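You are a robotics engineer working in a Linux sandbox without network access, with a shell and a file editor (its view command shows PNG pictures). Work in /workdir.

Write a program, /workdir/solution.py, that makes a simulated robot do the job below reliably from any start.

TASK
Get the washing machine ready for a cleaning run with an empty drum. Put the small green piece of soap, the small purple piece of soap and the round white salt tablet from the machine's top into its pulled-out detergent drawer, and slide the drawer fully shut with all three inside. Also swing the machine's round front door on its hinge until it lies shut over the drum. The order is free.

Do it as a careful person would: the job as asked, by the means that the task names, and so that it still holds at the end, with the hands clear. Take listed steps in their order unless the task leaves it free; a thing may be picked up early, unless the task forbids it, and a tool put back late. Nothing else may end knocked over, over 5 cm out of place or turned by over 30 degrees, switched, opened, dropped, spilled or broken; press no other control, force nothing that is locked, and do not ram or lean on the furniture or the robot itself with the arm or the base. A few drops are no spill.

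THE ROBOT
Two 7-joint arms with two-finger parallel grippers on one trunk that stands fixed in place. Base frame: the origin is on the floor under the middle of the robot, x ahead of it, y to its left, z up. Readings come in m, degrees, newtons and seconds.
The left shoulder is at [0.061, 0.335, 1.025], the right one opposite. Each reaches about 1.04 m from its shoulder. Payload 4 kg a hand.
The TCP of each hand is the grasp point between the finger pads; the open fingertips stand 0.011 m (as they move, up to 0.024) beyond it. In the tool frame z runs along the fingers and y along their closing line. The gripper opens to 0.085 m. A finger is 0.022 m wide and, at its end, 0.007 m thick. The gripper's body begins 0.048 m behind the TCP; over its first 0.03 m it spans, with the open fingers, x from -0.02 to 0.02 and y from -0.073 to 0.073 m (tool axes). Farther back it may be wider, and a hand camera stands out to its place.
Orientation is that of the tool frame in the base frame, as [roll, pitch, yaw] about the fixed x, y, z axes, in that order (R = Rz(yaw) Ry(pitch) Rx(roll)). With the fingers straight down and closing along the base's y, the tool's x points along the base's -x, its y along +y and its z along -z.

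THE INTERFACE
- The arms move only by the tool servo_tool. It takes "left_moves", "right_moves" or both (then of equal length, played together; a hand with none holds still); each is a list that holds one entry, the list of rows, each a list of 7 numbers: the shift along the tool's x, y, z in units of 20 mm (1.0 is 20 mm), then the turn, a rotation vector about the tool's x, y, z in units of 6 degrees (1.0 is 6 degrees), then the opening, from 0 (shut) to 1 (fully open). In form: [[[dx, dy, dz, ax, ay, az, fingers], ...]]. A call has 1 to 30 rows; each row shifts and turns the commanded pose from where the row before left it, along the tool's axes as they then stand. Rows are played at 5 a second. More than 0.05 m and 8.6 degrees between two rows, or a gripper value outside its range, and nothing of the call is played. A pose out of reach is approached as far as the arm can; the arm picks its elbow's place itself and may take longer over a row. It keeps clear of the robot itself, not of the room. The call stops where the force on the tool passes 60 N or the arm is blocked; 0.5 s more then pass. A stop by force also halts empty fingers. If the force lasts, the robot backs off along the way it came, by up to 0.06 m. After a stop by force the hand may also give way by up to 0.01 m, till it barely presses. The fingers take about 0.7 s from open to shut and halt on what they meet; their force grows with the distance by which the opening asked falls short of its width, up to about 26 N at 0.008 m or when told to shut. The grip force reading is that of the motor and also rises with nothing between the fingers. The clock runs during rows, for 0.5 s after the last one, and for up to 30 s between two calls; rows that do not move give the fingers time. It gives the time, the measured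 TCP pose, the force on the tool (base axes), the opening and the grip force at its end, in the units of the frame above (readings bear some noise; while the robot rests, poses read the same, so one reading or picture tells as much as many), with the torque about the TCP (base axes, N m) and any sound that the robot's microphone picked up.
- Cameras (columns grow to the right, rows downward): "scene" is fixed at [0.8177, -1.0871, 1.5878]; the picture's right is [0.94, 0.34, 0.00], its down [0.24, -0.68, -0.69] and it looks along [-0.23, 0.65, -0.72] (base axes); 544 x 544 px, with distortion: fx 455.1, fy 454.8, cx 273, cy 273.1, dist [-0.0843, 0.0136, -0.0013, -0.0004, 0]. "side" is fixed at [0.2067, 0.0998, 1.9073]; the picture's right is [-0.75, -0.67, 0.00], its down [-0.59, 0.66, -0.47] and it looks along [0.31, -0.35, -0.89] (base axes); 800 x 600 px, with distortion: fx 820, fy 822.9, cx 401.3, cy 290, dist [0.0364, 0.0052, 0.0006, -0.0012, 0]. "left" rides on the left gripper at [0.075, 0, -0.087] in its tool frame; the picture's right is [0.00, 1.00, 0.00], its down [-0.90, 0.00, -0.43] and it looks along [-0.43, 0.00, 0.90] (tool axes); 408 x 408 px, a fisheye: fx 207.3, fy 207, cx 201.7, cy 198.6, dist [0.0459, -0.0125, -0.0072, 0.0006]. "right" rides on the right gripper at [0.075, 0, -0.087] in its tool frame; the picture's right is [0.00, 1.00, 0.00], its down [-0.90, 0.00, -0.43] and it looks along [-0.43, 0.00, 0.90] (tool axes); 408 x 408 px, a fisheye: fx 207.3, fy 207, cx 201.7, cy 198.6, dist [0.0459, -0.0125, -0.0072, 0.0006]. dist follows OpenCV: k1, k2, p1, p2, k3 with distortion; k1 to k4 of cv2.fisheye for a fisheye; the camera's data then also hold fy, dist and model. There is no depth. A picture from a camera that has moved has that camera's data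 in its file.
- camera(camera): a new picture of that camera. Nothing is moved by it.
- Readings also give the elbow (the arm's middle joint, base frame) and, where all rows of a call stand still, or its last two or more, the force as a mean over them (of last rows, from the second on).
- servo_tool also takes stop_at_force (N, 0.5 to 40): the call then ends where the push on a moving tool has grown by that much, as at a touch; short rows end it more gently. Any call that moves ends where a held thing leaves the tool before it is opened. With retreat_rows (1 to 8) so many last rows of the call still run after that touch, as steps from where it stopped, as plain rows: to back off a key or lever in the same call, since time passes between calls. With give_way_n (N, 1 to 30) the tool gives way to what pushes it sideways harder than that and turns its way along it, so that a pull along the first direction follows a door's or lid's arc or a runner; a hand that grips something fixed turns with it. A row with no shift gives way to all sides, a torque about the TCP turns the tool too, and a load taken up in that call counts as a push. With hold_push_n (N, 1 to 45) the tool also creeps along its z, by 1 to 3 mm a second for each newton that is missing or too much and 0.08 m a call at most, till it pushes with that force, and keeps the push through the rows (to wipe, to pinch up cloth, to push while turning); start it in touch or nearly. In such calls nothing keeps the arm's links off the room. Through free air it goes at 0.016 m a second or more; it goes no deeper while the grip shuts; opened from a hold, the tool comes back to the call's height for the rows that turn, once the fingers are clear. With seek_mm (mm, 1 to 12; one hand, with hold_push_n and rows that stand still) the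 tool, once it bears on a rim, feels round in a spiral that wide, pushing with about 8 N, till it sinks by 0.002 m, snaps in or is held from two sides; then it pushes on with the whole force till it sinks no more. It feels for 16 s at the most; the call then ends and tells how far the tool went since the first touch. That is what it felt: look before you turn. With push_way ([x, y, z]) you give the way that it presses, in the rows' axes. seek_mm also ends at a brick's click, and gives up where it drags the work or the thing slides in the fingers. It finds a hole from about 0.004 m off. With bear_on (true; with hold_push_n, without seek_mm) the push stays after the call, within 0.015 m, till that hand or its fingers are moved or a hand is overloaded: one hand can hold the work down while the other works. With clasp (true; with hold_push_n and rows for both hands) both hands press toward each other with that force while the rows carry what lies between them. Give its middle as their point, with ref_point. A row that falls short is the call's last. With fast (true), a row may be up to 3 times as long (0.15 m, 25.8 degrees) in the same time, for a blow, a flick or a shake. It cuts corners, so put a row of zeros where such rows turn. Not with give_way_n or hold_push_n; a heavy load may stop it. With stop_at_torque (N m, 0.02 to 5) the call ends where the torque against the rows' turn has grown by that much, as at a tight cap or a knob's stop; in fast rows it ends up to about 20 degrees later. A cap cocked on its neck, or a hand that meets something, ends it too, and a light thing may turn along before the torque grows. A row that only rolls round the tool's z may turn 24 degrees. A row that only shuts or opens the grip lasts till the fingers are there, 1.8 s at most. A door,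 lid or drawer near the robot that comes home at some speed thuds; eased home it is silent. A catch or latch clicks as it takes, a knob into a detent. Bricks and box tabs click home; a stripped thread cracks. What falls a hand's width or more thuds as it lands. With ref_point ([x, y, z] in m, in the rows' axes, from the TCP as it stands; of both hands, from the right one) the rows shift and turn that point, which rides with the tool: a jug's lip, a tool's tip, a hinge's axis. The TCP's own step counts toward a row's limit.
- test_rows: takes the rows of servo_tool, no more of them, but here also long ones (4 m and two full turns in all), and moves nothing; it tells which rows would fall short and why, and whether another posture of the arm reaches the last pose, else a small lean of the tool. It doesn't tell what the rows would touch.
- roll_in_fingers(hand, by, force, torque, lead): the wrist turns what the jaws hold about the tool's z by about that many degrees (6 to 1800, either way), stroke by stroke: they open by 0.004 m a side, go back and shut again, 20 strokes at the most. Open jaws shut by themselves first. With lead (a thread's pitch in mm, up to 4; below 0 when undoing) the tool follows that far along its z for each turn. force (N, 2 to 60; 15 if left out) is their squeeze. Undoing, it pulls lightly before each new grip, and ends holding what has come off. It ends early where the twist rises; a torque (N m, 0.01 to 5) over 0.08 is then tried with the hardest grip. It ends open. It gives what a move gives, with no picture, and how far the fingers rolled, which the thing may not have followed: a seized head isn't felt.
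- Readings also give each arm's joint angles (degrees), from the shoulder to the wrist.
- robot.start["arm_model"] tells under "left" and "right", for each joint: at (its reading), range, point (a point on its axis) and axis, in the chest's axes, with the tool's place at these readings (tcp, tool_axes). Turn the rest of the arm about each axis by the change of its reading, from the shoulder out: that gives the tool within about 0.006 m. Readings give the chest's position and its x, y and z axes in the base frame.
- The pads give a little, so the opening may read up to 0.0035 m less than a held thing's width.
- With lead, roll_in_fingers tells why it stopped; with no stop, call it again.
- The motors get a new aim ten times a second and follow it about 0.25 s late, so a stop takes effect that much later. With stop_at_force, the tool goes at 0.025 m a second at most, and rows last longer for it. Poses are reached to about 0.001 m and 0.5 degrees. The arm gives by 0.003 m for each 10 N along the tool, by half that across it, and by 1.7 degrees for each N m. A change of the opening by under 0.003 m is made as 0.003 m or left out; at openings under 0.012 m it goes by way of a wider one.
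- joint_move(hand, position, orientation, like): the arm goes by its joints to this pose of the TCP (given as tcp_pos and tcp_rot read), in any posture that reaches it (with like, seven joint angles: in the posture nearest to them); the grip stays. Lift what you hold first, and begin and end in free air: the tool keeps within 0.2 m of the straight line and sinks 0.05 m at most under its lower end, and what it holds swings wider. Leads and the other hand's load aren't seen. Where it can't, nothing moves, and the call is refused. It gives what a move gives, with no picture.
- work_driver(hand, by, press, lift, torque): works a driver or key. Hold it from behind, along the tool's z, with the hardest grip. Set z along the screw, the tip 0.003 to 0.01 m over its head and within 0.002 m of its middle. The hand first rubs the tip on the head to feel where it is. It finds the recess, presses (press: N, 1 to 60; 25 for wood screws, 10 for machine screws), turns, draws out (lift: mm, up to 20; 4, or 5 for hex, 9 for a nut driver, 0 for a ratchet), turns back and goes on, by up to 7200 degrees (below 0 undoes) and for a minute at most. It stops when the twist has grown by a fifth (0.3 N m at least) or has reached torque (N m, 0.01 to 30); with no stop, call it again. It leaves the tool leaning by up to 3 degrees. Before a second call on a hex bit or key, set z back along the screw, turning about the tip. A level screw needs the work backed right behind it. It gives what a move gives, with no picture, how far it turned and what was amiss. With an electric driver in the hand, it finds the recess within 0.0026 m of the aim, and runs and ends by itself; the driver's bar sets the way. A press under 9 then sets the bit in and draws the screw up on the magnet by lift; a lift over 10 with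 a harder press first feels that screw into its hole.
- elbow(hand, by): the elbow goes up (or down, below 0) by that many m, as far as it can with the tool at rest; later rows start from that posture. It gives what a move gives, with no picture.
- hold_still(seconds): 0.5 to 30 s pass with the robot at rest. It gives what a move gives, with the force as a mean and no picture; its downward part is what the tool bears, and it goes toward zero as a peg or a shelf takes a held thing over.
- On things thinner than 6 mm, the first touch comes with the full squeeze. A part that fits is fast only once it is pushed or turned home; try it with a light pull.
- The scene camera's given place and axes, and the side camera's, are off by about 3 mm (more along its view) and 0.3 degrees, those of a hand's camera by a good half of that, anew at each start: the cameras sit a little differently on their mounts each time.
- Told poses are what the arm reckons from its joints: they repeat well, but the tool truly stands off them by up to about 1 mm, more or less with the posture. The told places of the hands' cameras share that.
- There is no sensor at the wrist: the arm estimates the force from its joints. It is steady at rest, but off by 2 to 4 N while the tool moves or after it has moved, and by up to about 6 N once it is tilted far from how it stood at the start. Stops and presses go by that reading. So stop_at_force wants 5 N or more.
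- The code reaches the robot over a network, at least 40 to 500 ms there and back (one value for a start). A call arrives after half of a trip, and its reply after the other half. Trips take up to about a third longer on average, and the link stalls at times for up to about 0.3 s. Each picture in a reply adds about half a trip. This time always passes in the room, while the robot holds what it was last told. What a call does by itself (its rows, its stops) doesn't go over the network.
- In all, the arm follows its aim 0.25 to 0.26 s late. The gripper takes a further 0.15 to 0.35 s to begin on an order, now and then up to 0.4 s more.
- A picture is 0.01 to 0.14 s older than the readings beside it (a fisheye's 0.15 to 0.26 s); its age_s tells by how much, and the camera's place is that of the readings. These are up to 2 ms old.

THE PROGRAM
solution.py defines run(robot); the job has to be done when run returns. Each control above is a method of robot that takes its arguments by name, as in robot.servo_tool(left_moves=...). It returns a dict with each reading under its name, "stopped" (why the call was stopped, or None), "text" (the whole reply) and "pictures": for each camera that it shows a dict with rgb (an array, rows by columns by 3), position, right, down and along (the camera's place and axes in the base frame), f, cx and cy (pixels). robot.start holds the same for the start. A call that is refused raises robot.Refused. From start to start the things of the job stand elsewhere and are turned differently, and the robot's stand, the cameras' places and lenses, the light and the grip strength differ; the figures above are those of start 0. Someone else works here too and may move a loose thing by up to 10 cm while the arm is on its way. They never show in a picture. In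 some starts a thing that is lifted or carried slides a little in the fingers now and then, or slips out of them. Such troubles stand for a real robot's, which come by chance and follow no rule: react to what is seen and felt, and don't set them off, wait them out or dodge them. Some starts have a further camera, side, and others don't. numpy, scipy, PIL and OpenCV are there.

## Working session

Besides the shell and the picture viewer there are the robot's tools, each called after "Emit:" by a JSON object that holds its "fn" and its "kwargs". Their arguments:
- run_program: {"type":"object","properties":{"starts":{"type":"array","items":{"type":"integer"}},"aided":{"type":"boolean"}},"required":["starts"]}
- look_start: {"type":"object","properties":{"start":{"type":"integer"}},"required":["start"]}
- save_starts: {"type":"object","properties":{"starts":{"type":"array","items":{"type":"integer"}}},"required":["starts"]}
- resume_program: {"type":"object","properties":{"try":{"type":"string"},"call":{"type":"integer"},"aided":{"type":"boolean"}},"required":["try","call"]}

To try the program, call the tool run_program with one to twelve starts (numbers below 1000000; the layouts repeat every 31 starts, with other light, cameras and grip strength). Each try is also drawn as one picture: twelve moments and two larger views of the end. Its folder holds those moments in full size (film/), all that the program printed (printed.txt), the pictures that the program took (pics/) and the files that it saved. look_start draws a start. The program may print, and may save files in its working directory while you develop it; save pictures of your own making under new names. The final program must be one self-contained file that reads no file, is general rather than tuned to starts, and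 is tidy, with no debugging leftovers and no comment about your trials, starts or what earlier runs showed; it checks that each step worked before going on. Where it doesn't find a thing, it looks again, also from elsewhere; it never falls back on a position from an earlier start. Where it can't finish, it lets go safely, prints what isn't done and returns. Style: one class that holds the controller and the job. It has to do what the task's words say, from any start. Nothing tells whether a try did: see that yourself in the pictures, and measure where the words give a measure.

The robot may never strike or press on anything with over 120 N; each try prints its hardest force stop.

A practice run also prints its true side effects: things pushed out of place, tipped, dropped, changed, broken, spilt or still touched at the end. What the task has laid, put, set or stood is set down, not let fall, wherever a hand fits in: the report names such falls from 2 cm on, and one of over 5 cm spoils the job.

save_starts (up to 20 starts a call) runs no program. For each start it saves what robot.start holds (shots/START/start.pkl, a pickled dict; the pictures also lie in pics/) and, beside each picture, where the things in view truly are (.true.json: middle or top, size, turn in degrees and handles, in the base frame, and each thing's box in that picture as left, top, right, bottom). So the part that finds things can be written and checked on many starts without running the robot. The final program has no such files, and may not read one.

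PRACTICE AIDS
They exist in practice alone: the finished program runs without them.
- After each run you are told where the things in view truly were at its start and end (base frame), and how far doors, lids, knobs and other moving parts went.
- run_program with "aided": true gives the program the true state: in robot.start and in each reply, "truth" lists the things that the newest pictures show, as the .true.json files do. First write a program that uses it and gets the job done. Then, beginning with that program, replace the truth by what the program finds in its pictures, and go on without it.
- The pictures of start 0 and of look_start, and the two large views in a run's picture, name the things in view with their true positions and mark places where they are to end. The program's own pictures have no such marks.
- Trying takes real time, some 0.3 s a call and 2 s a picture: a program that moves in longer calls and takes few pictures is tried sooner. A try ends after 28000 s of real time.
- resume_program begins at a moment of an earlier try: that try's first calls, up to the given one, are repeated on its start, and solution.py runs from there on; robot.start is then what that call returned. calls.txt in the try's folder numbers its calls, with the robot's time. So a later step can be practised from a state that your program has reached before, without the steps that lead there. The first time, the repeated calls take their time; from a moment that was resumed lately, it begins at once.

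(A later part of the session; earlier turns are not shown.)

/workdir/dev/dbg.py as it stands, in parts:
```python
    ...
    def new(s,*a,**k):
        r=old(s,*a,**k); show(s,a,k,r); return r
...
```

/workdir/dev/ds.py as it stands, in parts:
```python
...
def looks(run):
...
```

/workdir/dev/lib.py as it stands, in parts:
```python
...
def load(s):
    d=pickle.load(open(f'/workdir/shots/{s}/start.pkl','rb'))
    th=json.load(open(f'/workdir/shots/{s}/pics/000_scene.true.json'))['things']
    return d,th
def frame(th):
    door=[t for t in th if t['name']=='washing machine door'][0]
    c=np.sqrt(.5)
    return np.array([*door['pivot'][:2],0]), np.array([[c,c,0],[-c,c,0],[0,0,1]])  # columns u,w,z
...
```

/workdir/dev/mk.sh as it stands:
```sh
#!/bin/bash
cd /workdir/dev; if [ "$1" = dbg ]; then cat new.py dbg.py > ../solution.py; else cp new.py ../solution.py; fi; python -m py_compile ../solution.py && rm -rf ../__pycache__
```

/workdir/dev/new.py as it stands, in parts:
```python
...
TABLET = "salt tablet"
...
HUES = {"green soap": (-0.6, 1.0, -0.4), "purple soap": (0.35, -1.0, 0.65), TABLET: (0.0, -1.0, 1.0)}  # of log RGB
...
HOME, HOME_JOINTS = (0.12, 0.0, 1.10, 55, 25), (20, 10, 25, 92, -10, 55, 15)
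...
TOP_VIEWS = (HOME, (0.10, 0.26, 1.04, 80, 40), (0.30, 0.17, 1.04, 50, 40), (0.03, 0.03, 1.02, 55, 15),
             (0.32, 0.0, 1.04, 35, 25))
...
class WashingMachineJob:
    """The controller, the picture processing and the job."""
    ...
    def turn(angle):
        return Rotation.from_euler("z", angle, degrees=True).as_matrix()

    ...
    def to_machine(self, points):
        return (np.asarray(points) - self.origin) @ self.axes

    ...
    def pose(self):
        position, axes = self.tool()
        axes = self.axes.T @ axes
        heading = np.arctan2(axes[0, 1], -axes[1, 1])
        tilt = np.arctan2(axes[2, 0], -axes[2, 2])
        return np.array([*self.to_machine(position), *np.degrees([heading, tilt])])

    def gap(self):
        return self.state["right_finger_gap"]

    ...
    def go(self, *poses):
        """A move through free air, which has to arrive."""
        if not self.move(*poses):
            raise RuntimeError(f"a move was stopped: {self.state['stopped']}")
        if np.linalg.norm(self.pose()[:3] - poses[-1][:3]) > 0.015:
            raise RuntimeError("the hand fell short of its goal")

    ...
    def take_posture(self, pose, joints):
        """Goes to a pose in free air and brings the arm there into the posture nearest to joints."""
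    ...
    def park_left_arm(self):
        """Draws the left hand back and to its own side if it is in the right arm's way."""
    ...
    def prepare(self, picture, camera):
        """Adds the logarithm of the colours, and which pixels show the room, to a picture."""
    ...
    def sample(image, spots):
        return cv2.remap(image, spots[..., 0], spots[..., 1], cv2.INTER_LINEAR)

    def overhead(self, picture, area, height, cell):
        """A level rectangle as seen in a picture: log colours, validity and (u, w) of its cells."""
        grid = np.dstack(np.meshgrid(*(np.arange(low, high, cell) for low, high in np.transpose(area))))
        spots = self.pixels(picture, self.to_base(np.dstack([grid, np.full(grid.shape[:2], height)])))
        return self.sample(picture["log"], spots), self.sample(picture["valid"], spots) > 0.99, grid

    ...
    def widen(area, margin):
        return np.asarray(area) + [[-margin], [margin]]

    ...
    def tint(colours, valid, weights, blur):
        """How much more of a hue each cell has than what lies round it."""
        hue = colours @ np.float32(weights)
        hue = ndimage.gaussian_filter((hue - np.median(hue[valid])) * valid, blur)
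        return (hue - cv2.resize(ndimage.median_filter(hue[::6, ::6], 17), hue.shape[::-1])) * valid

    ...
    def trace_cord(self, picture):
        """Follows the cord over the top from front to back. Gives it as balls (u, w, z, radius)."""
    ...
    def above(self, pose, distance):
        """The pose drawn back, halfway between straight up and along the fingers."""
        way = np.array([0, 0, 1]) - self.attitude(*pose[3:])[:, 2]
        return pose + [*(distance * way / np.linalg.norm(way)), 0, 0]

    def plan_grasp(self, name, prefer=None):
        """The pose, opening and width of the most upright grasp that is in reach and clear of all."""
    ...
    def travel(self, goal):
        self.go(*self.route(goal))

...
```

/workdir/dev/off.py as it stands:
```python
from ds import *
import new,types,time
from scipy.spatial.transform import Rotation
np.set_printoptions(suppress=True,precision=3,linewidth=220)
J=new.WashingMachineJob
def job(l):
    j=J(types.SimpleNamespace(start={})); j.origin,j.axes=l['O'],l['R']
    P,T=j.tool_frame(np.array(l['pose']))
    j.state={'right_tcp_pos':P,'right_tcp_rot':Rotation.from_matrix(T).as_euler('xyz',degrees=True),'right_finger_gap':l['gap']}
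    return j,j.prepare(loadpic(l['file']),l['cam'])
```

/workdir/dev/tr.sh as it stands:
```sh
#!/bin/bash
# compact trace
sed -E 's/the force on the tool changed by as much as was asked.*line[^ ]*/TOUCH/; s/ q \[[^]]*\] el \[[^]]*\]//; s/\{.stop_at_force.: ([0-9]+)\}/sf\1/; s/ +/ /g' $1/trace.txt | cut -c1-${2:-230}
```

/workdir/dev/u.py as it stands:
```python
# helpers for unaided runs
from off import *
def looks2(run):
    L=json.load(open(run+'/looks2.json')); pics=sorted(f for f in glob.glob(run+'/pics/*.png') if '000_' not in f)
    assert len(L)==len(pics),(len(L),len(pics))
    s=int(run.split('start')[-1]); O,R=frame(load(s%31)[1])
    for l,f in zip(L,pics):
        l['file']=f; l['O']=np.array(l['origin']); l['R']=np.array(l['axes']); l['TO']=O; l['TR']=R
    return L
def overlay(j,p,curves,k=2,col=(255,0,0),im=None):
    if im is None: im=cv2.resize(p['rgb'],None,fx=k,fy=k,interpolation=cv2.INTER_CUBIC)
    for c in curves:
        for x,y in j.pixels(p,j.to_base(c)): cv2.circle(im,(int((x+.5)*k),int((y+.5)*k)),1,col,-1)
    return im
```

View /workdir/dev/m.png

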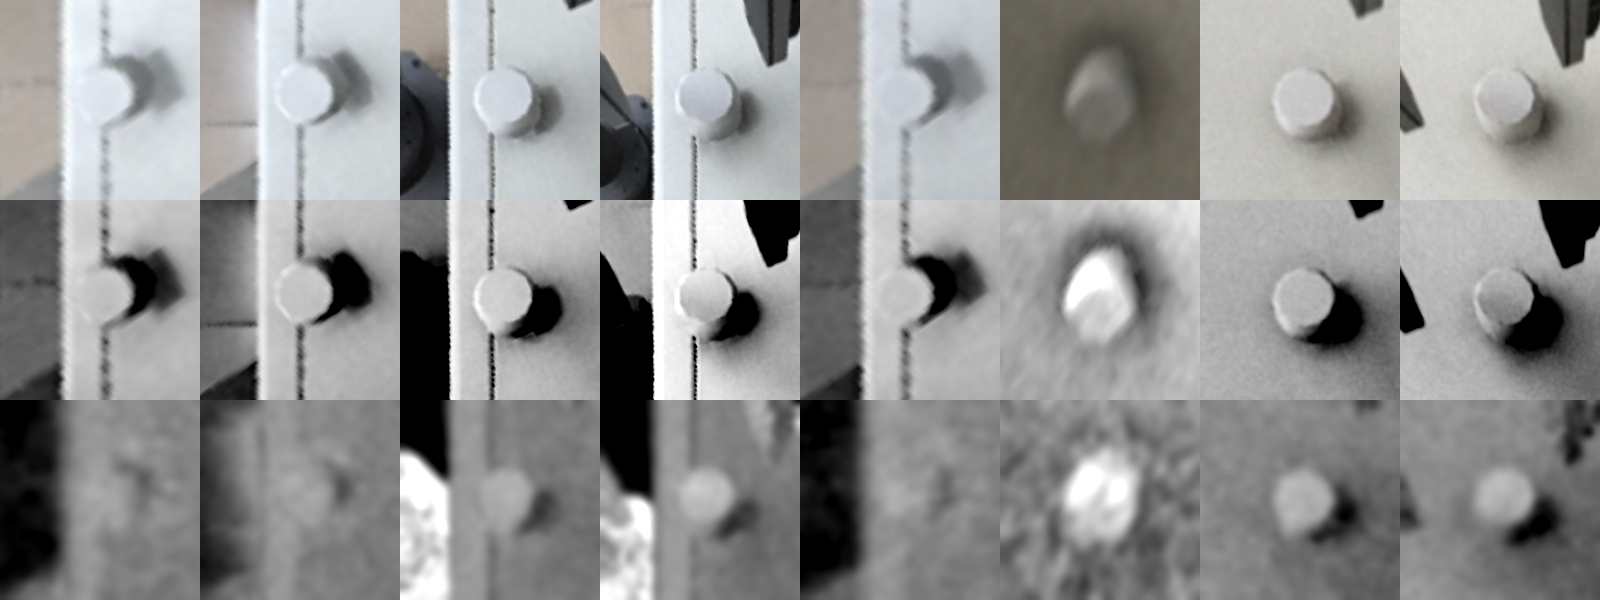

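```bash
cd /workdir/dev; for r in 009_start66 009_start93; do ./tr.sh ../runs/$r 130 | grep -B7 -A0 RECOV | grep -e LOOK -e find -e 'left the' -e RECOV; done; python - <<'E'
from lib import *
o=[]
for s in range(31):
    d,th=load(s); O,R=frame(th)
    T=[]
    for c in('scene','side','right','left'):
        f=f'/workdir/shots/{s}/pics/000_{c}.true.json'
        if os.path.exists(f): T+=json.load(open(f))['things']
    t=[t for t in T if t['name']=='salt tablet']
    o.append('%d:(%.2f,%.2f)'%(s,*((np.array(t[0]['centre'])-O)@R)[:2]) if t else '%d:?'%s)
print(' '.join(o))
E
cat > collect.py <<'E'

import json as _json
def run(robot):
    j=WashingMachineJob(robot); log=[]
    door=[t for t in robot.start['truth'] if t['name']=='washing machine door'][0]
    j.origin=np.array([*door['pivot'][:2],0]); j.axes=j.turn(-45)
    def look(tag):
        j.state=robot.hold_still(seconds=0.5); r=robot.camera(camera='right')
        log.append(dict(tag=tag,cam='right',gap=j.gap(),pose=list(j.pose()),truth=r['truth'])); _json.dump(log,open('looks.json','w'))
        for t in r['truth']:
            if t['name']==TABLET: j.on_top[TABLET]=np.array([*j.to_machine(t['centre'])[:2],0])
        return j.prepare(r['pictures']['right'],'right')
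    j.park_left_arm(); j.take_posture(HOME,HOME_JOINTS)
    j.cord=j.trace_cord(look('survey1'))
    for v in TOP_VIEWS[1:]:
        j.travel(np.array(v)); look('survey2')
    pose,j.opening,w=j.plan_grasp(TABLET)
    j.travel(j.above(pose,0.06)); look('hover tablet')
    j.go(j.above(pose,0.03)); look('close tablet')
E
cat new.py collect.py > ../solution.py
```

```text
find green soap 0.85 0.92 [ -0.0063 0.3209 166. ]
LOOK 16 line_up
find green soap 0.85 0.0 None
RECOVERED
find purple soap 0.85 0.86 [ 0.0605 0.1205 62. ]
RECOVERED
find green soap 0.85 0.92 [ 0.1076 0.3371 174. ]
 play t 102.1 [ 0.086 0.2419 0.9063 75.1 28.1 ] gap 0.032 F [2.0, 1.7, 1.5] stopped in row 4 (right hand): the held thing left the
RECOVERED
find green soap 0.85 0.91 [ 0.1026 0.3229 168. ]
LOOK 24 line_up
find green soap 0.85 0.0 None
RECOVERED
RECOVERED
0:(0.01,0.26) 1:(0.08,0.26) 2:(-0.00,0.08) 3:(-0.06,0.19) 4:(0.04,0.26) 5:(0.04,0.13) 6:(-0.04,0.45) 7:(0.01,0.17) 8:(-0.05,0.43) 9:(0.12,0.26) 10:(0.09,0.27) 11:(0.10,0.23) 12:(0.23,0.15) 13:(0.25,0.15) 14:(0.24,0.14) 15:(-0.05,0.12) 16:(0.10,0.15) 17:(-0.00,0.27) 18:(0.05,0.23) 19:(-0.00,0.19) 20:(0.01,0.24) 21:(0.10,0.24) 22:(-0.03,0.08) 23:(0.29,0.12) 24:(0.26,0.17) 25:(0.10,0.27) 26:(0.02,0.18) 27:(0.02,0.38) 28:(0.09,0.15) 29:(0.05,0.06) 30:(0.12,0.19)
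```

Emit:
{"fn": "run_program", "kwargs": {"starts": [96,127,77,108,53,84,60,91,64,68,70,54], "aided": true}}

```text
start 96: the program ran to its end; ended at 44 s after 23 calls; force stops 0; side effects: none; picture: runs/010_start96/film.png
truly, at the start (base frame, m): salt tablet middle [0.622, -0.028, 0.858], turned 114.0 degrees; detergent drawer top [0.519, -0.269, 0.72], turned -45.0 degrees; soap end middle [0.636, -0.218, 0.857], turned -17.0 degrees; soap end middle [0.931, -0.317, 0.857], turned 99.0 degrees; detergent drawer middle [0.506, -0.281, 0.748], slid to 0.15 (shut 0.0, open 0.16); washing machine door middle [0.483, -0.422, 0.44], turned to 60.0 degrees (shut 0.0, open 150.0); iron plug middle [0.581, 0.268, 0.948], turned -135.0 degrees
truly, at the end (base frame, m): salt tablet middle [0.622, -0.028, 0.858], turned 114.0 degrees; detergent drawer top [0.519, -0.269, 0.72], turned -45.0 degrees; soap end middle [0.636, -0.218, 0.857], turned -17.0 degrees; soap end middle [0.931, -0.317, 0.857], turned 99.0 degrees; detergent drawer middle [0.506, -0.281, 0.748], slid to 0.15 (shut 0.0, open 0.16); washing machine door middle [0.483, -0.422, 0.44], turned to 60.0 degrees (shut 0.0, open 150.0); washing machine cord middle [0.872, -0.12, 0.83]; iron plug middle [0.581, 0.268, 0.948], turned -135.0 degrees; washing machine plug middle [0.65, -0.338, 0.685], turned -149.0 degrees; washing machine programme dial middle [0.717, -0.396, 0.765], turned to -0.0 degrees (shut 0.0, open 315.0)
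truly, parts that move: detergent drawer slides from 0 (shut) to 160 (open) mm: 150 at the start, 150 to 150 on the way, 150 at the end; washing machine door turns from 0 (shut) to 150 (open) degrees: 60 at the start, 60 to 60 on the way, 60 at the end; washing machine programme dial turns from 0 (shut) to 315 (open) degrees: -0 at the start, -0 to -0 on the way, -0 at the end; washing machine temperature button slides from 0 (shut) to 3 (open) mm: -0 at the start, -0 to -0 on the way, -0 at the end; washer tap turns from 0 (shut) to 170 (open) degrees: -0 at the start, -0 to -0 on the way, -0 at the end; washing machine start button slides from 0 (shut) to 3 (open) mm: -0 at the start, -0 to -0 on the way, -0 at the end

start 127: the program ran to its end; ended at 40 s after 23 calls; force stops 0; side effects: none; picture: runs/010_start127/film.png
truly, at the start (base frame, m): salt tablet middle [0.622, -0.028, 0.858], turned 114.0 degrees; detergent drawer top [0.519, -0.269, 0.72], turned -45.0 degrees; soap end middle [0.636, -0.218, 0.857], turned -17.0 degrees; soap end middle [0.931, -0.317, 0.857], turned 99.0 degrees; detergent drawer middle [0.506, -0.281, 0.748], slid to 0.15 (shut 0.0, open 0.16); washing machine door middle [0.483, -0.422, 0.44], turned to 60.0 degrees (shut 0.0, open 150.0); iron plug middle [0.581, 0.268, 0.948], turned -135.0 degrees; washing machine cord middle [0.872, -0.12, 0.83]
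truly, at the end (base frame, m): salt tablet middle [0.622, -0.028, 0.858], turned 114.0 degrees; detergent drawer top [0.519, -0.269, 0.72], turned -45.0 degrees; soap end middle [0.636, -0.218, 0.857], turned -17.0 degrees; soap end middle [0.931, -0.317, 0.857], turned 99.0 degrees; detergent drawer middle [0.506, -0.281, 0.748], slid to 0.15 (shut 0.0, open 0.16); washing machine door middle [0.483, -0.422, 0.44], turned to 60.0 degrees (shut 0.0, open 150.0); washing machine cord middle [0.872, -0.12, 0.83]; iron plug middle [0.581, 0.268, 0.948], turned -135.0 degrees; washing machine plug middle [0.65, -0.338, 0.685], turned -149.0 degrees; washing machine programme dial middle [0.717, -0.396, 0.765], turned to -0.0 degrees (shut 0.0, open 315.0)
truly, parts that move: detergent drawer slides from 0 (shut) to 160 (open) mm: 150 at the start, 150 to 150 on the way, 150 at the end; washing machine door turns from 0 (shut) to 150 (open) degrees: 60 at the start, 60 to 60 on the way, 60 at the end; washing machine programme dial turns from 0 (shut) to 315 (open) degrees: -0 at the start, -0 to -0 on the way, -0 at the end; washing machine temperature button slides from 0 (shut) to 3 (open) mm: -0 at the start, -0 to -0 on the way, -0 at the end; washer tap turns from 0 (shut) to 170 (open) degrees: -0 at the start, -0 to -0 on the way, -0 at the end; washing machine start button slides from 0 (shut) to 3 (open) mm: -0 at the start, -0 to -0 on the way, -0 at the end

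start 77: the program ran to its end; ended at 38 s after 23 calls; force stops 0; side effects: none; picture: runs/010_start77/film.png
truly, at the start (base frame, m): salt tablet middle [0.505, -0.155, 0.858], turned 118.0 degrees; detergent drawer top [0.448, -0.339, 0.72], turned -45.0 degrees; soap end middle [0.757, -0.098, 0.857], turned 21.0 degrees; soap end middle [0.75, -0.026, 0.857], turned -87.0 degrees; detergent drawer middle [0.436, -0.352, 0.748], slid to 0.15 (shut 0.0, open 0.16); washing machine door middle [0.412, -0.493, 0.44], turned to 60.0 degrees (shut 0.0, open 150.0); iron plug middle [0.51, 0.197, 0.948], turned -135.0 degrees; washing machine programme dial middle [0.646, -0.467, 0.765], turned to -0.0 degrees (shut 0.0, open 315.0); washing machine plug middle [0.579, -0.409, 0.685], turned -149.0 degrees
truly, at the end (base frame, m): salt tablet middle [0.505, -0.155, 0.858], turned 118.0 degrees; detergent drawer top [0.448, -0.339, 0.72], turned -45.0 degrees; soap end middle [0.757, -0.098, 0.857], turned 21.0 degrees; soap end middle [0.75, -0.026, 0.857], turned -87.0 degrees; detergent drawer middle [0.436, -0.352, 0.748], slid to 0.15 (shut 0.0, open 0.16); washing machine door middle [0.412, -0.493, 0.44], turned to 60.0 degrees (shut 0.0, open 150.0); iron plug middle [0.51, 0.197, 0.948], turned -135.0 degrees; washing machine cord middle [0.802, -0.191, 0.83]; washing machine plug middle [0.579, -0.409, 0.685], turned -149.0 degrees; washing machine programme dial middle [0.646, -0.467, 0.765], turned to -0.0 degrees (shut 0.0, open 315.0)
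truly, parts that move: detergent drawer slides from 0 (shut) to 160 (open) mm: 150 at the start, 150 to 150 on the way, 150 at the end; washing machine door turns from 0 (shut) to 150 (open) degrees: 60 at the start, 60 to 60 on the way, 60 at the end; washing machine programme dial turns from 0 (shut) to 315 (open) degrees: -0 at the start, -0 to -0 on the way, -0 at the end; washer tap turns from 0 (shut) to 170 (open) degrees: -0 at the start, -0 to -0 on the way, -0 at the end

start 108: the program ran to its end; ended at 46 s after 23 calls; force stops 0; side effects: none; picture: runs/010_start108/film.png
truly, at the start (base frame, m): salt tablet middle [0.505, -0.156, 0.858], turned 118.0 degrees; detergent drawer top [0.448, -0.339, 0.72], turned -45.0 degrees; soap end middle [0.757, -0.098, 0.857], turned 21.0 degrees; soap end middle [0.75, -0.026, 0.857], turned -87.0 degrees; detergent drawer middle [0.435, -0.352, 0.748], slid to 0.15 (shut 0.0, open 0.16); washing machine door middle [0.412, -0.493, 0.44], turned to 60.0 degrees (shut 0.0, open 150.0); iron plug middle [0.51, 0.197, 0.948], turned -135.0 degrees; washing machine programme dial middle [0.646, -0.467, 0.765], turned to -0.0 degrees (shut 0.0, open 315.0)
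truly, at the end (base frame, m): salt tablet middle [0.505, -0.156, 0.858], turned 118.0 degrees; detergent drawer top [0.448, -0.339, 0.72], turned -45.0 degrees; soap end middle [0.757, -0.098, 0.857], turned 21.0 degrees; soap end middle [0.75, -0.026, 0.857], turned -87.0 degrees; detergent drawer middle [0.435, -0.352, 0.748], slid to 0.15 (shut 0.0, open 0.16); washing machine door middle [0.412, -0.493, 0.44], turned to 60.0 degrees (shut 0.0, open 150.0); iron plug middle [0.51, 0.197, 0.948], turned -135.0 degrees; washing machine cord middle [0.802, -0.191, 0.83]; washing machine plug middle [0.579, -0.409, 0.685], turned -149.0 degrees; washing machine programme dial middle [0.646, -0.467, 0.765], turned to -0.0 degrees (shut 0.0, open 315.0)
truly, parts that move: detergent drawer slides from 0 (shut) to 160 (open) mm: 150 at the start, 150 to 150 on the way, 150 at the end; washing machine door turns from 0 (shut) to 150 (open) degrees: 60 at the start, 60 to 60 on the way, 60 at the end; washing machine programme dial turns from 0 (shut) to 315 (open) degrees: -0 at the start, -0 to -0 on the way, -0 at the end; washing machine temperature button slides from 0 (shut) to 3 (open) mm: -0 at the start, -0 to -0 on the way, -0 at the end; washer tap turns from 0 (shut) to 170 (open) degrees: -0 at the start, -0 to -0 on the way, -0 at the end; washing machine start button slides from 0 (shut) to 3 (open) mm: -0 at the start, -0 to -0 on the way, -0 at the end

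start 53: the program ran to its end; ended at 34 s after 22 calls; force stops 0; side effects: none; picture: runs/010_start53/film.png
truly, at the start (base frame, m): salt tablet middle [0.498, -0.124, 0.858], turned 147.0 degrees; detergent drawer top [0.448, -0.269, 0.72], turned -45.0 degrees; soap end middle [0.585, -0.225, 0.857], turned -36.0 degrees; soap end middle [0.691, 0.067, 0.857], turned -61.0 degrees; detergent drawer middle [0.435, -0.282, 0.748], slid to 0.15 (shut 0.0, open 0.16); washing machine door middle [0.412, -0.422, 0.44], turned to 60.0 degrees (shut 0.0, open 150.0); washing machine programme dial middle [0.646, -0.396, 0.765], turned to -0.0 degrees (shut 0.0, open 315.0); washing machine cord middle [0.802, -0.12, 0.83]; washing machine plug middle [0.579, -0.338, 0.685], turned -149.0 degrees
truly, at the end (base frame, m): salt tablet middle [0.498, -0.124, 0.858], turned 147.0 degrees; detergent drawer top [0.448, -0.269, 0.72], turned -45.0 degrees; soap end middle [0.585, -0.225, 0.857], turned -36.0 degrees; soap end middle [0.691, 0.067, 0.857], turned -61.0 degrees; detergent drawer middle [0.435, -0.282, 0.748], slid to 0.15 (shut 0.0, open 0.16); washing machine door middle [0.412, -0.422, 0.44], turned to 60.0 degrees (shut 0.0, open 150.0); washing machine cord middle [0.802, -0.12, 0.83]; washing machine plug middle [0.579, -0.338, 0.685], turned -149.0 degrees; washing machine programme dial middle [0.646, -0.396, 0.765], turned to -0.0 degrees (shut 0.0, open 315.0)
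truly, parts that move: detergent drawer slides from 0 (shut) to 160 (open) mm: 150 at the start, 150 to 150 on the way, 150 at the end; washing machine door turns from 0 (shut) to 150 (open) degrees: 60 at the start, 60 to 60 on the way, 60 at the end; washing machine programme dial turns from 0 (shut) to 315 (open) degrees: -0 at the start, -0 to -0 on the way, -0 at the end; washer tap turns from 0 (shut) to 170 (open) degrees: -0 at the start, -0 to -0 on the way, -0 at the end

start 84: the program ran to its end; ended at 37 s after 23 calls; force stops 0; side effects: none; picture: runs/010_start84/film.png
truly, at the start (base frame, m): salt tablet middle [0.498, -0.124, 0.858], turned 147.0 degrees; detergent drawer top [0.448, -0.269, 0.72], turned -45.0 degrees; soap end middle [0.585, -0.225, 0.857], turned -36.0 degrees; soap end middle [0.691, 0.067, 0.857], turned -61.0 degrees; detergent drawer middle [0.435, -0.282, 0.748], slid to 0.15 (shut 0.0, open 0.16); washing machine door middle [0.412, -0.422, 0.44], turned to 60.0 degrees (shut 0.0, open 150.0); iron plug middle [0.51, 0.268, 0.948], turned -135.0 degrees
truly, at the end (base frame, m): salt tablet middle [0.498, -0.124, 0.858], turned 147.0 degrees; detergent drawer top [0.448, -0.269, 0.72], turned -45.0 degrees; soap end middle [0.585, -0.225, 0.857], turned -36.0 degrees; soap end middle [0.691, 0.067, 0.857], turned -61.0 degrees; detergent drawer middle [0.435, -0.282, 0.748], slid to 0.15 (shut 0.0, open 0.16); washing machine door middle [0.412, -0.422, 0.44], turned to 60.0 degrees (shut 0.0, open 150.0); iron plug middle [0.51, 0.268, 0.948], turned -135.0 degrees; washing machine cord middle [0.802, -0.12, 0.83]; washing machine plug middle [0.579, -0.338, 0.685], turned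 -149.0 degrees; washing machine programme dial middle [0.646, -0.396, 0.765], turned to -0.0 degrees (shut 0.0, open 315.0); washing machine temperature button middle [0.721, -0.462, 0.752], slid to -0.0 (shut 0.0, open 0.003)
truly, parts that move: detergent drawer slides from 0 (shut) to 160 (open) mm: 150 at the start, 150 to 150 on the way, 150 at the end; washing machine door turns from 0 (shut) to 150 (open) degrees: 60 at the start, 60 to 60 on the way, 60 at the end; washing machine programme dial turns from 0 (shut) to 315 (open) degrees: -0 at the start, -0 to -0 on the way, -0 at the end; washing machine temperature button slides from 0 (shut) to 3 (open) mm: -0 at the start, -0 to -0 on the way, -0 at the end; washer tap turns from 0 (shut) to 170 (open) degrees: -0 at the start, -0 to -0 on the way, -0 at the end; washing machine start button slides from 0 (shut) to 3 (open) mm: -0 at the start, -0 to -0 on the way, -0 at the end

start 60: the program ran to its end; ended at 39 s after 22 calls; force stops 0; side effects: none; picture: runs/010_start60/film.png
truly, at the start (base frame, m): salt tablet middle [0.536, -0.198, 0.858], turned 13.0 degrees; detergent drawer top [0.448, -0.269, 0.72], turned -45.0 degrees; soap end middle [0.724, -0.086, 0.857], turned 29.0 degrees; soap end middle [0.617, 0.016, 0.857], turned -153.0 degrees; detergent drawer middle [0.436, -0.281, 0.748], slid to 0.15 (shut 0.0, open 0.16); washing machine door middle [0.412, -0.422, 0.44], turned to 60.0 degrees (shut 0.0, open 150.0); iron plug middle [0.51, 0.268, 0.948], turned -135.0 degrees; washing machine programme dial middle [0.646, -0.396, 0.765], turned to -0.0 degrees (shut 0.0, open 315.0)
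truly, at the end (base frame, m): salt tablet middle [0.536, -0.198, 0.858], turned 13.0 degrees; detergent drawer top [0.448, -0.269, 0.72], turned -45.0 degrees; soap end middle [0.724, -0.086, 0.857], turned 29.0 degrees; soap end middle [0.617, 0.016, 0.857], turned -153.0 degrees; detergent drawer middle [0.436, -0.281, 0.748], slid to 0.15 (shut 0.0, open 0.16); washing machine door middle [0.412, -0.422, 0.44], turned to 60.0 degrees (shut 0.0, open 150.0); washing machine plug middle [0.579, -0.338, 0.685], turned -149.0 degrees; washing machine programme dial middle [0.646, -0.396, 0.765], turned to -0.0 degrees (shut 0.0, open 315.0); washing machine cord middle [0.802, -0.12, 0.83]; iron plug middle [0.51, 0.268, 0.948], turned -135.0 degrees; washing machine temperature button middle [0.721, -0.462, 0.752], slid to -0.0 (shut 0.0, open 0.003); washing machine start button middle [0.788, -0.527, 0.742], slid to -0.0 (shut 0.0, open 0.003)
truly, parts that move: detergent drawer slides from 0 (shut) to 160 (open) mm: 150 at the start, 150 to 150 on the way, 150 at the end; washing machine door turns from 0 (shut) to 150 (open) degrees: 60 at the start, 60 to 60 on the way, 60 at the end; washing machine programme dial turns from 0 (shut) to 315 (open) degrees: -0 at the start, -0 to -0 on the way, -0 at the end; washing machine temperature button slides from 0 (shut) to 3 (open) mm: -0 at the start, -0 to -0 on the way, -0 at the end; washer tap turns from 0 (shut) to 170 (open) degrees: -0 at the start, -0 to -0 on the way, -0 at the end; washing machine start button slides from 0 (shut) to 3 (open) mm: -0 at the start, -0 to -0 on the way, -0 at the end

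start 91: the program ran to its end; ended at 37 s after 23 calls; force stops 0; side effects: none; picture: runs/010_start91/film.png
truly, at the start (base frame, m): salt tablet middle [0.536, -0.198, 0.858], turned 13.0 degrees; detergent drawer top [0.448, -0.269, 0.72], turned -45.0 degrees; soap end middle [0.724, -0.086, 0.857], turned 29.0 degrees; soap end middle [0.617, 0.016, 0.857], turned -153.0 degrees; detergent drawer middle [0.436, -0.281, 0.748], slid to 0.15 (shut 0.0, open 0.16); washing machine door middle [0.412, -0.422, 0.44], turned to 60.0 degrees (shut 0.0, open 150.0); iron plug middle [0.51, 0.268, 0.948], turned -135.0 degrees
truly, at the end (base frame, m): salt tablet middle [0.536, -0.198, 0.858], turned 13.0 degrees; detergent drawer top [0.448, -0.269, 0.72], turned -45.0 degrees; soap end middle [0.724, -0.086, 0.857], turned 29.0 degrees; soap end middle [0.617, 0.016, 0.857], turned -153.0 degrees; detergent drawer middle [0.436, -0.281, 0.748], slid to 0.15 (shut 0.0, open 0.16); washing machine door middle [0.412, -0.422, 0.44], turned to 60.0 degrees (shut 0.0, open 150.0); washing machine plug middle [0.579, -0.338, 0.685], turned -149.0 degrees; washing machine programme dial middle [0.646, -0.396, 0.765], turned to -0.0 degrees (shut 0.0, open 315.0); iron plug middle [0.51, 0.268, 0.948], turned -135.0 degrees; washing machine cord middle [0.802, -0.12, 0.83]; washing machine temperature button middle [0.721, -0.462, 0.752], slid to -0.0 (shut 0.0, open 0.003); washing machine start button middle [0.788, -0.527, 0.742], slid to -0.0 (shut 0.0, open 0.003)
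truly, parts that move: detergent drawer slides from 0 (shut) to 160 (open) mm: 150 at the start, 150 to 150 on the way, 150 at the end; washing machine door turns from 0 (shut) to 150 (open) degrees: 60 at the start, 60 to 60 on the way, 60 at the end; washing machine programme dial turns from 0 (shut) to 315 (open) degrees: -0 at the start, -0 to -0 on the way, -0 at the end; washing machine temperature button slides from 0 (shut) to 3 (open) mm: -0 at the start, -0 to -0 on the way, -0 at the end; washer tap turns from 0 (shut) to 170 (open) degrees: -0 at the start, -0 to -0 on the way, -0 at the end; washing machine start button slides from 0 (shut) to 3 (open) mm: -0 at the start, -0 to -0 on the way, -0 at the end

start 64: the program ran to its end; ended at 34 s after 22 calls; force stops 0; side effects: none; picture: runs/010_start64/film.png
truly, at the start (base frame, m): salt tablet middle [0.511, -0.144, 0.858], turned 80.0 degrees; detergent drawer top [0.448, -0.269, 0.72], turned -45.0 degrees; soap end middle [0.621, -0.182, 0.857], turned -123.0 degrees; soap end middle [0.668, 0.025, 0.857], turned 51.0 degrees; detergent drawer middle [0.435, -0.282, 0.748], slid to 0.15 (shut 0.0, open 0.16); washing machine door middle [0.412, -0.422, 0.44], turned to 60.0 degrees (shut 0.0, open 150.0); iron plug middle [0.51, 0.268, 0.948], turned -135.0 degrees; washing machine programme dial middle [0.646, -0.396, 0.765], turned to -0.0 degrees (shut 0.0, open 315.0); washing machine cord middle [0.802, -0.12, 0.83]
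truly, at the end (base frame, m): salt tablet middle [0.511, -0.144, 0.858], turned 80.0 degrees; detergent drawer top [0.448, -0.269, 0.72], turned -45.0 degrees; soap end middle [0.621, -0.182, 0.857], turned -123.0 degrees; soap end middle [0.668, 0.025, 0.857], turned 51.0 degrees; detergent drawer middle [0.435, -0.282, 0.748], slid to 0.15 (shut 0.0, open 0.16); washing machine door middle [0.412, -0.422, 0.44], turned to 60.0 degrees (shut 0.0, open 150.0); iron plug middle [0.51, 0.268, 0.948], turned -135.0 degrees; washing machine cord middle [0.802, -0.12, 0.83]; washing machine plug middle [0.579, -0.338, 0.685], turned -149.0 degrees; washing machine programme dial middle [0.646, -0.396, 0.765], turned to -0.0 degrees (shut 0.0, open 315.0); washing machine temperature button middle [0.721, -0.462, 0.752], slid to -0.0 (shut 0.0, open 0.003)
truly, parts that move: detergent drawer slides from 0 (shut) to 160 (open) mm: 150 at the start, 150 to 150 on the way, 150 at the end; washing machine door turns from 0 (shut) to 150 (open) degrees: 60 at the start, 60 to 60 on the way, 60 at the end; washing machine programme dial turns from 0 (shut) to 315 (open) degrees: -0 at the start, -0 to -0 on the way, -0 at the end; washing machine temperature button slides from 0 (shut) to 3 (open) mm: -0 at the start, -0 to -0 on the way, -0 at the end; washer tap turns from 0 (shut) to 170 (open) degrees: -0 at the start, -0 to -0 on the way, -0 at the end; washing machine start button slides from 0 (shut) to 3 (open) mm: -0 at the start, -0 to -0 on the way, -0 at the end

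start 68: the program ran to its end; ended at 33 s after 21 calls; force stops 0; side effects: none; picture: runs/010_start68/film.png
truly, at the start (base frame, m): salt tablet middle [0.819, 0.141, 0.858], turned -98.0 degrees; detergent drawer top [0.519, -0.269, 0.72], turned -45.0 degrees; soap end middle [0.89, 0.098, 0.857], turned 63.0 degrees; soap end middle [0.855, 0.03, 0.857], turned 95.0 degrees; detergent drawer middle [0.506, -0.282, 0.748], slid to 0.15 (shut 0.0, open 0.16); washing machine door middle [0.483, -0.422, 0.44], turned to 60.0 degrees (shut 0.0, open 150.0); iron plug middle [0.581, 0.268, 0.948], turned -135.0 degrees
truly, at the end (base frame, m): salt tablet middle [0.819, 0.141, 0.858], turned -98.0 degrees; detergent drawer top [0.519, -0.269, 0.72], turned -45.0 degrees; soap end middle [0.89, 0.098, 0.857], turned 63.0 degrees; soap end middle [0.855, 0.03, 0.857], turned 95.0 degrees; detergent drawer middle [0.506, -0.282, 0.748], slid to 0.15 (shut 0.0, open 0.16); washing machine door middle [0.483, -0.422, 0.44], turned to 60.0 degrees (shut 0.0, open 150.0); washing machine cord middle [0.872, -0.12, 0.83]; iron plug middle [0.581, 0.268, 0.948], turned -135.0 degrees; washer tap middle [1.142, -0.009, 1.032], turned to -0.0 degrees (shut 0.0, open 170.0)
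truly, parts that move: detergent drawer slides from 0 (shut) to 160 (open) mm: 150 at the start, 150 to 150 on the way, 150 at the end; washing machine door turns from 0 (shut) to 150 (open) degrees: 60 at the start, 60 to 60 on the way, 60 at the end; washing machine programme dial turns from 0 (shut) to 315 (open) degrees: -0 at the start, -0 to -0 on the way, -0 at the end; washing machine temperature button slides from 0 (shut) to 3 (open) mm: -0 at the start, -0 to -0 on the way, -0 at the end; washer tap turns from 0 (shut) to 170 (open) degrees: -0 at the start, -0 to -0 on the way, -0 at the end; washing machine start button slides from 0 (shut) to 3 (open) mm: -0 at the start, -0 to -0 on the way, -0 at the end

start 70: the program ran to its end; ended at 40 s after 22 calls; force stops 0; side effects: none; picture: runs/010_start70/film.png
truly, at the start (base frame, m): salt tablet middle [0.722, 0.139, 0.858], turned 72.0 degrees; detergent drawer top [0.448, -0.269, 0.72], turned -45.0 degrees; soap end middle [0.808, -0.014, 0.857], turned -154.0 degrees; soap end middle [0.656, -0.143, 0.857], turned -39.0 degrees; detergent drawer middle [0.435, -0.282, 0.748], slid to 0.15 (shut 0.0, open 0.16); washing machine door middle [0.412, -0.422, 0.44], turned to 60.0 degrees (shut 0.0, open 150.0); washing machine cord middle [0.802, -0.12, 0.83]; washing machine programme dial middle [0.646, -0.396, 0.765], turned to -0.0 degrees (shut 0.0, open 315.0); washing machine plug middle [0.579, -0.338, 0.685], turned -149.0 degrees
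truly, at the end (base frame, m): salt tablet middle [0.722, 0.139, 0.858], turned 72.0 degrees; detergent drawer top [0.448, -0.269, 0.72], turned -45.0 degrees; soap end middle [0.808, -0.014, 0.857], turned -154.0 degrees; soap end middle [0.656, -0.143, 0.857], turned -39.0 degrees; detergent drawer middle [0.435, -0.282, 0.748], slid to 0.15 (shut 0.0, open 0.16); washing machine door middle [0.412, -0.422, 0.44], turned to 60.0 degrees (shut 0.0, open 150.0); washing machine cord middle [0.802, -0.12, 0.83]; washer tap middle [1.072, -0.009, 1.032], turned to -0.0 degrees (shut 0.0, open 170.0)
truly, parts that move: detergent drawer slides from 0 (shut) to 160 (open) mm: 150 at the start, 150 to 150 on the way, 150 at the end; washing machine door turns from 0 (shut) to 150 (open) degrees: 60 at the start, 60 to 60 on the way, 60 at the end; washing machine programme dial turns from 0 (shut) to 315 (open) degrees: -0 at the start, -0 to -0 on the way, -0 at the end; washing machine temperature button slides from 0 (shut) to 3 (open) mm: -0 at the start, -0 to -0 on the way, -0 at the end; washer tap turns from 0 (shut) to 170 (open) degrees: -0 at the start, -0 to -0 on the way, -0 at the end; washing machine start button slides from 0 (shut) to 3 (open) mm: -0 at the start, -0 to -0 on the way, -0 at the end

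start 54: the program ran to its end; ended at 35 s after 23 calls; force stops 0; side effects: none; picture: runs/010_start54/film.png
truly, at the start (base frame, m): salt tablet middle [0.749, -0.322, 0.858], turned -60.0 degrees; detergent drawer top [0.448, -0.269, 0.72], turned -45.0 degrees; soap end middle [0.723, -0.014, 0.857], turned 90.0 degrees; soap end middle [0.876, -0.218, 0.857], turned -75.0 degrees; detergent drawer middle [0.436, -0.281, 0.748], slid to 0.15 (shut 0.0, open 0.16); washing machine door middle [0.412, -0.422, 0.44], turned to 60.0 degrees (shut 0.0, open 150.0); iron plug middle [0.51, 0.268, 0.948], turned -135.0 degrees; washing machine cord middle [0.802, -0.12, 0.83]
truly, at the end (base frame, m): salt tablet middle [0.749, -0.322, 0.858], turned -60.0 degrees; detergent drawer top [0.448, -0.269, 0.72], turned -45.0 degrees; soap end middle [0.723, -0.014, 0.857], turned 90.0 degrees; soap end middle [0.876, -0.218, 0.857], turned -75.0 degrees; detergent drawer middle [0.436, -0.281, 0.748], slid to 0.15 (shut 0.0, open 0.16); washing machine door middle [0.412, -0.422, 0.44], turned to 60.0 degrees (shut 0.0, open 150.0); washing machine programme dial middle [0.646, -0.396, 0.765], turned to -0.0 degrees (shut 0.0, open 315.0); washing machine temperature button middle [0.721, -0.462, 0.752], slid to -0.0 (shut 0.0, open 0.003); washing machine cord middle [0.802, -0.12, 0.83]; washing machine start button middle [0.788, -0.527, 0.742], slid to -0.0 (shut 0.0, open 0.003); washing machine plug middle [0.579, -0.338, 0.685], turned -149.0 degrees; iron plug middle [0.51, 0.268, 0.948], turned -135.0 degrees; fabric softener bottle middle [1.045, -0.519, 0.947], turned -63.0 degrees; glass cleaner bottle middle [1.1, -0.45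, 0.921], turned -115.0 degrees; glass cleaner bottle cap middle [1.1, -0.45, 1.05], turned -115.0 degrees; fabric softener bottle cap middle [1.045, -0.519, 1.097], turned -63.0 degrees
truly, parts that move: detergent drawer slides from 0 (shut) to 160 (open) mm: 150 at the start, 150 to 150 on the way, 150 at the end; washing machine door turns from 0 (shut) to 150 (open) degrees: 60 at the start, 60 to 60 on the way, 60 at the end; washing machine programme dial turns from 0 (shut) to 315 (open) degrees: -0 at the start, -0 to -0 on the way, -0 at the end; washing machine temperature button slides from 0 (shut) to 3 (open) mm: -0 at the start, -0 to -0 on the way, -0 at the end; washer tap turns from 0 (shut) to 170 (open) degrees: -0 at the start, -0 to -0 on the way, -0 at the end; washing machine start button slides from 0 (shut) to 3 (open) mm: -0 at the start, -0 to -0 on the way, -0 at the end
```

```bash
cd /workdir/dev; ./mk.sh dbg; cat > tabset.py <<'E'
from u import *
from scipy import ndimage
import pickle
from multiprocessing import Pool
NAMES='signed worst best unsigned uworst shadow sbest tint flat level outer'.split()
def feats(j,picture,area,level):
    cell, level = 0.0015, level + 0.016
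    colours, valid, grid = j.overhead(picture, j.widen(area, 0.03), level, cell)
    if valid.mean()<0.05: return None
    grey = colours.mean(2)
    slope = np.dstack([ndimage.gaussian_filter(grey, 1, order) for order in ((0, 1), (1, 0))])
    slope *= (ndimage.minimum_filter(valid, 3) / np.sqrt((slope**2).sum(2) + 0.008**2))[..., None]
    cells = np.dstack(np.indices(grey.shape, np.float32)[::-1])
    S,U,H,O=[],[],[],[]
    for angle in np.radians(np.arange(0, 360, 22.5)):
        way = np.float32([np.cos(angle), np.sin(angle)])
        fall, sideways = slope @ -way, slope @ np.float32([-way[1], way[0]])
        at=lambda m,r:j.sample(m,cells+way*(r/cell))
        S.append(at(fall*abs(fall)-sideways**2,0.0115)); U.append(at(fall**2-sideways**2,0.0115)); O.append(at(fall**2-sideways**2,0.014))
        H.append(sum(at(-fall,r) for r in (0.018, 0.022, 0.026))/3)
    S,U,H=np.sort(S,0),np.sort(U,0),np.sort(H,0)
    F=[S.mean(0),S[:8].mean(0),S[8:].mean(0),U.mean(0),U[:8].mean(0),H.mean(0),H[8:].mean(0),
       np.tanh(j.tint(colours,valid,(0,-1,1),3)/0.025),ndimage.gaussian_filter((slope**2).sum(2),2.5),np.tanh(j.tint(colours,valid,(1/3,1/3,1/3),3)/0.1),np.mean(O,0)]
    camera = j.to_machine(picture["position"])
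    ok=ndimage.minimum_filter(valid,11)&(abs(j.tint(colours,valid,new.HUES["green soap"],2))<0.09)&(np.linalg.norm(grid-camera[:2],axis=2)<1.4*(camera[2]-level))&np.all((grid > area[0]) & (grid < area[1]), axis=2)
    return np.dstack(F),ok,grid
def items():
    out=[]
    for r in RUNS+sorted(glob.glob('/workdir/runs/010*')):
        for l in looks(r):
            if l['cam']!='right': continue
            c=l['items'].get('tablet'); t=l['tag']
            if t.startswith('survey') or t in('hover tablet','close tablet','hover green'):
                out.append((l,new.TOP_AREA,0.85,None if c is None or c[2]<0.8 else c[:2],t.split()[0].rstrip('123') if t!='hover green' else 'other'))
            if t=='drawer': out.append((l,np.array([[-0.037,-0.124],[0.121,0.02]]),0.72,None if c is None or c[2]>0.8 else c[:2],'tray'))
    L=looks2('/workdir/runs/009_start46')
    for i,l in enumerate(L[:60]):
        if l['tag']=='survey_top' and i<30 or i in(7,8): out.append((l,new.TOP_AREA,0.85,np.array([-.0495,.125]),{7:'hover',8:'close'}.get(i,'survey')))
    L=looks2('/workdir/runs/008_start58')
    for i,c,t in((2,(.016,.384),'survey'),(19,(.016,.384),'survey'),(24,(.058,.123),'close'),(27,(.058,.123),'close')): out.append((L[i],new.TOP_AREA,0.85,np.array(c),t))
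    return out
def one(it):
    l,area,z,c,kind=it; j,p=job(l); r=feats(j,p,area,z)
    if r is None: return None
    F,ok,g=r; d=np.linalg.norm(g-c,axis=2) if c is not None else np.full(ok.shape,9.)
    base=F[...,0]+F[...,3]+F[...,2]+.3*F[...,7]+.5*F[...,5]
    pos=F[(d<0.0085)&ok] if (ok&(d<0.0085)).sum()>0.9*(d<0.0085).sum()>0 else None
    m=ok&(d>0.03); 
    if m.sum()<50: neg=np.zeros((0,len(NAMES)),np.float32); ng=np.zeros((0,2))
    else:
        k=m&((base>np.percentile(base[m],97))|(np.random.rand(*m.shape)<0.01)); neg=F[k]; ng=g[k]
    return dict(pos=pos,neg=neg,ng=ng,kind=kind,file=l['file'],c=c)
if __name__=='__main__':
    R=[r for r in Pool(2).map(one,items()) if r]; pickle.dump(R,open('tabset.pkl','wb')); print(len(R),sum(r['pos'] is not None for r in R))
E
time python tabset.py; cat > fit.py <<'E'
import pickle,numpy as np,sys
from scipy.optimize import minimize
from scipy.special import logsumexp
from tabset import NAMES
R=pickle.load(open('tabset.pkl','rb'))
P=[r for r in R if r['pos'] is not None]; N=[r for r in R if len(r['neg'])]
def report(w,detail=False):
    ps=np.array([(r['pos']@w).max() for r in P]); ns=np.array([(r['neg']@w).max() for r in N])
    print({n:round(x,2) for n,x in zip(NAMES,w.tolist()) if x},'\n  pos',np.sort(ps)[:6].round(2),np.median(ps).round(2),'neg',np.sort(ns)[::-1][:6].round(2),np.median(ns).round(2))
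    if detail:
        for k in('survey','hover','close','tray'): print('   ',k,np.sort([p for p,r in zip(ps,P) if r['kind']==k])[:5].round(2),np.sort([p for p,r in zip(ns,N) if r['kind']==k])[::-1][:5].round(2))
        for i in ps.argsort()[:4]: print('   low',P[i]['file'][14:],P[i]['c'].round(3))
        for i in (-ns).argsort()[:4]: print('   high',N[i]['file'][14:],N[i]['ng'][(N[i]['neg']@w).argmax()].round(3),N[i]['c'])
def fit(use):
    idx=[NAMES.index(u) for u in use]; w=np.zeros(len(NAMES)); w[[0,2,3]]=1
    neg=np.zeros((0,len(NAMES)))
    for it in range(6):
        pos=np.array([r['pos'][(r['pos']@w).argmax()] for r in P]); neg=np.vstack([neg]+[r['neg'][(r['neg']@w).argmax()] for r in N])
        f=lambda v:np.logaddexp(0,-(pos[:,idx]@v[:-1]-v[-1])).mean()+np.logaddexp(0,neg[:,idx]@v[:-1]-v[-1]).mean()+2e-5*(v[:-1]**2).sum()
        v=minimize(f,np.ones(len(idx)+1)).x; w=np.zeros(len(NAMES)); w[idx]=v[:-1]/v[-1]*0.4
    return w
if __name__=='__main__':
    w=np.zeros(len(NAMES)); w[[0,1,5,7]]=.5,.5,.6,.2; report(w,True)
    report(fit(NAMES),True)
    for use in('best unsigned shadow tint flat','best unsigned shadow tint','signed unsigned shadow tint flat level','best uworst sbest tint flat','best unsigned sbest tint flat level','signed unsigned sbest tint flat outer'): report(fit(use.split()))
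E
python fit.py
```

```text
237 125
{'signed': 0.5, 'worst': 0.5, 'shadow': 0.6, 'tint': 0.2} 
  pos [0.03 0.12 0.29 0.3  0.3  0.33] 0.98 neg [0.64 0.64 0.6  0.59 0.56 0.56] 0.3
    survey [0.3  0.3  0.34 0.35 0.38] [0.49 0.48 0.47 0.46 0.44]
    hover [0.63 0.72 0.92 0.93 0.97] [0.64 0.6  0.59 0.56 0.5 ]
    close [0.03 0.12 0.29 0.33 0.4 ] [0.56 0.55 0.49 0.46 0.44]
    tray [0.4  0.45 0.56 0.6  0.63] [0.3  0.29 0.26 0.24 0.24]
   low 009_start46/pics/037_right.png [-0.05   0.125]
   low 010_start127/pics/029_right.png [-0.056  0.19 ]
   low 010_start96/pics/030_right.png [-0.056  0.19 ]
   low 009_start46/pics/058_right.png [-0.05   0.125]
   high 005_start11/pics/068_right.png [0.19  0.059] None
   high 005_start12/pics/012_right.png [0.254 0.026] [0.229 0.154]
   high 010_start60/pics/024_right.png [0.193 0.052] [0.054 0.059]
   high 005_start6/pics/062_right.png [0.194 0.058] [0.067 0.129]
{'signed': 0.05, 'worst': -0.02, 'best': 0.12, 'unsigned': 0.09, 'uworst': 0.16, 'shadow': 0.14, 'sbest': 0.38, 'tint': 0.06, 'flat': -0.09, 'level': 0.02, 'outer': -0.14} 
  pos [0.37 0.39 0.39 0.41 0.41 0.41] 0.57 neg [0.43 0.42 0.41 0.41 0.41 0.39] 0.32
    survey [0.39 0.41 0.42 0.42 0.42] [0.43 0.41 0.41 0.39 0.39]
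    hover [0.51 0.52 0.57 0.57 0.57] [0.42 0.38 0.37 0.36 0.36]
    close [0.37 0.39 0.41 0.41 0.41] [0.41 0.39 0.38 0.36 0.36]
    tray [0.42 0.43 0.45 0.48 0.48] [0.37 0.36 0.36 0.34 0.34]
   low 010_start127/pics/029_right.png [-0.056  0.19 ]
   low 010_start91/pics/029_right.png [0.054 0.059]
   low 010_start96/pics/007_right.png [-0.056  0.19 ]
   low 005_start8/pics/006_right.png [-0.053  0.429]
   high 005_start11/pics/011_right.png [0.496 0.041] [0.102 0.232]
   high 005_start12/pics/012_right.png [0.254 0.026] [0.229 0.154]
   high 010_start127/pics/007_right.png [0.508 0.046] [-0.056  0.19 ]
   high 005_start13/pics/009_right.png [0.503 0.043] [0.251 0.155]
{'best': 0.27, 'unsigned': 0.23, 'shadow': 0.42, 'tint': 0.07, 'flat': -0.1} 
  pos [0.34 0.35 0.36 0.39 0.39 0.4 ] 0.58 neg [0.44 0.42 0.42 0.41 0.41 0.41] 0.33
{'best': 0.31, 'unsigned': 0.14, 'shadow': 0.21, 'tint': 0.04} 
  pos [0.31 0.37 0.38 0.38 0.39 0.39] 0.5 neg [0.44 0.43 0.41 0.41 0.41 0.41] 0.34
{'signed': 0.08, 'unsigned': 0.47, 'shadow': 0.48, 'tint': 0.08, 'flat': -0.07, 'level': 0.05} 
  pos [0.35 0.36 0.37 0.37 0.38 0.38] 0.64 neg [0.48 0.45 0.43 0.43 0.43 0.42] 0.31
{'best': 0.21, 'uworst': 0.14, 'sbest': 0.42, 'tint': 0.05, 'flat': -0.07} 
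  pos [0.36 0.36 0.37 0.38 0.39 0.39] 0.55 neg [0.43 0.41 0.41 0.41 0.4  0.4 ] 0.34
{'best': 0.08, 'unsigned': 0.18, 'sbest': 0.43, 'tint': 0.04, 'flat': -0.06, 'level': 0.02} 
  pos [0.36 0.39 0.39 0.39 0.4  0.4 ] 0.52 neg [0.41 0.41 0.41 0.41 0.4  0.4 ] 0.35
{'signed': 0.07, 'unsigned': 0.41, 'sbest': 0.47, 'tint': 0.06, 'flat': -0.14, 'outer': -0.21} 
  pos [0.38 0.39 0.39 0.4  0.4  0.4 ] 0.56 neg [0.43 0.41 0.41 0.41 0.4  0.4 ] 0.33
real	0m28.381s
user	0m52.138s
sys	0m3.201s
```

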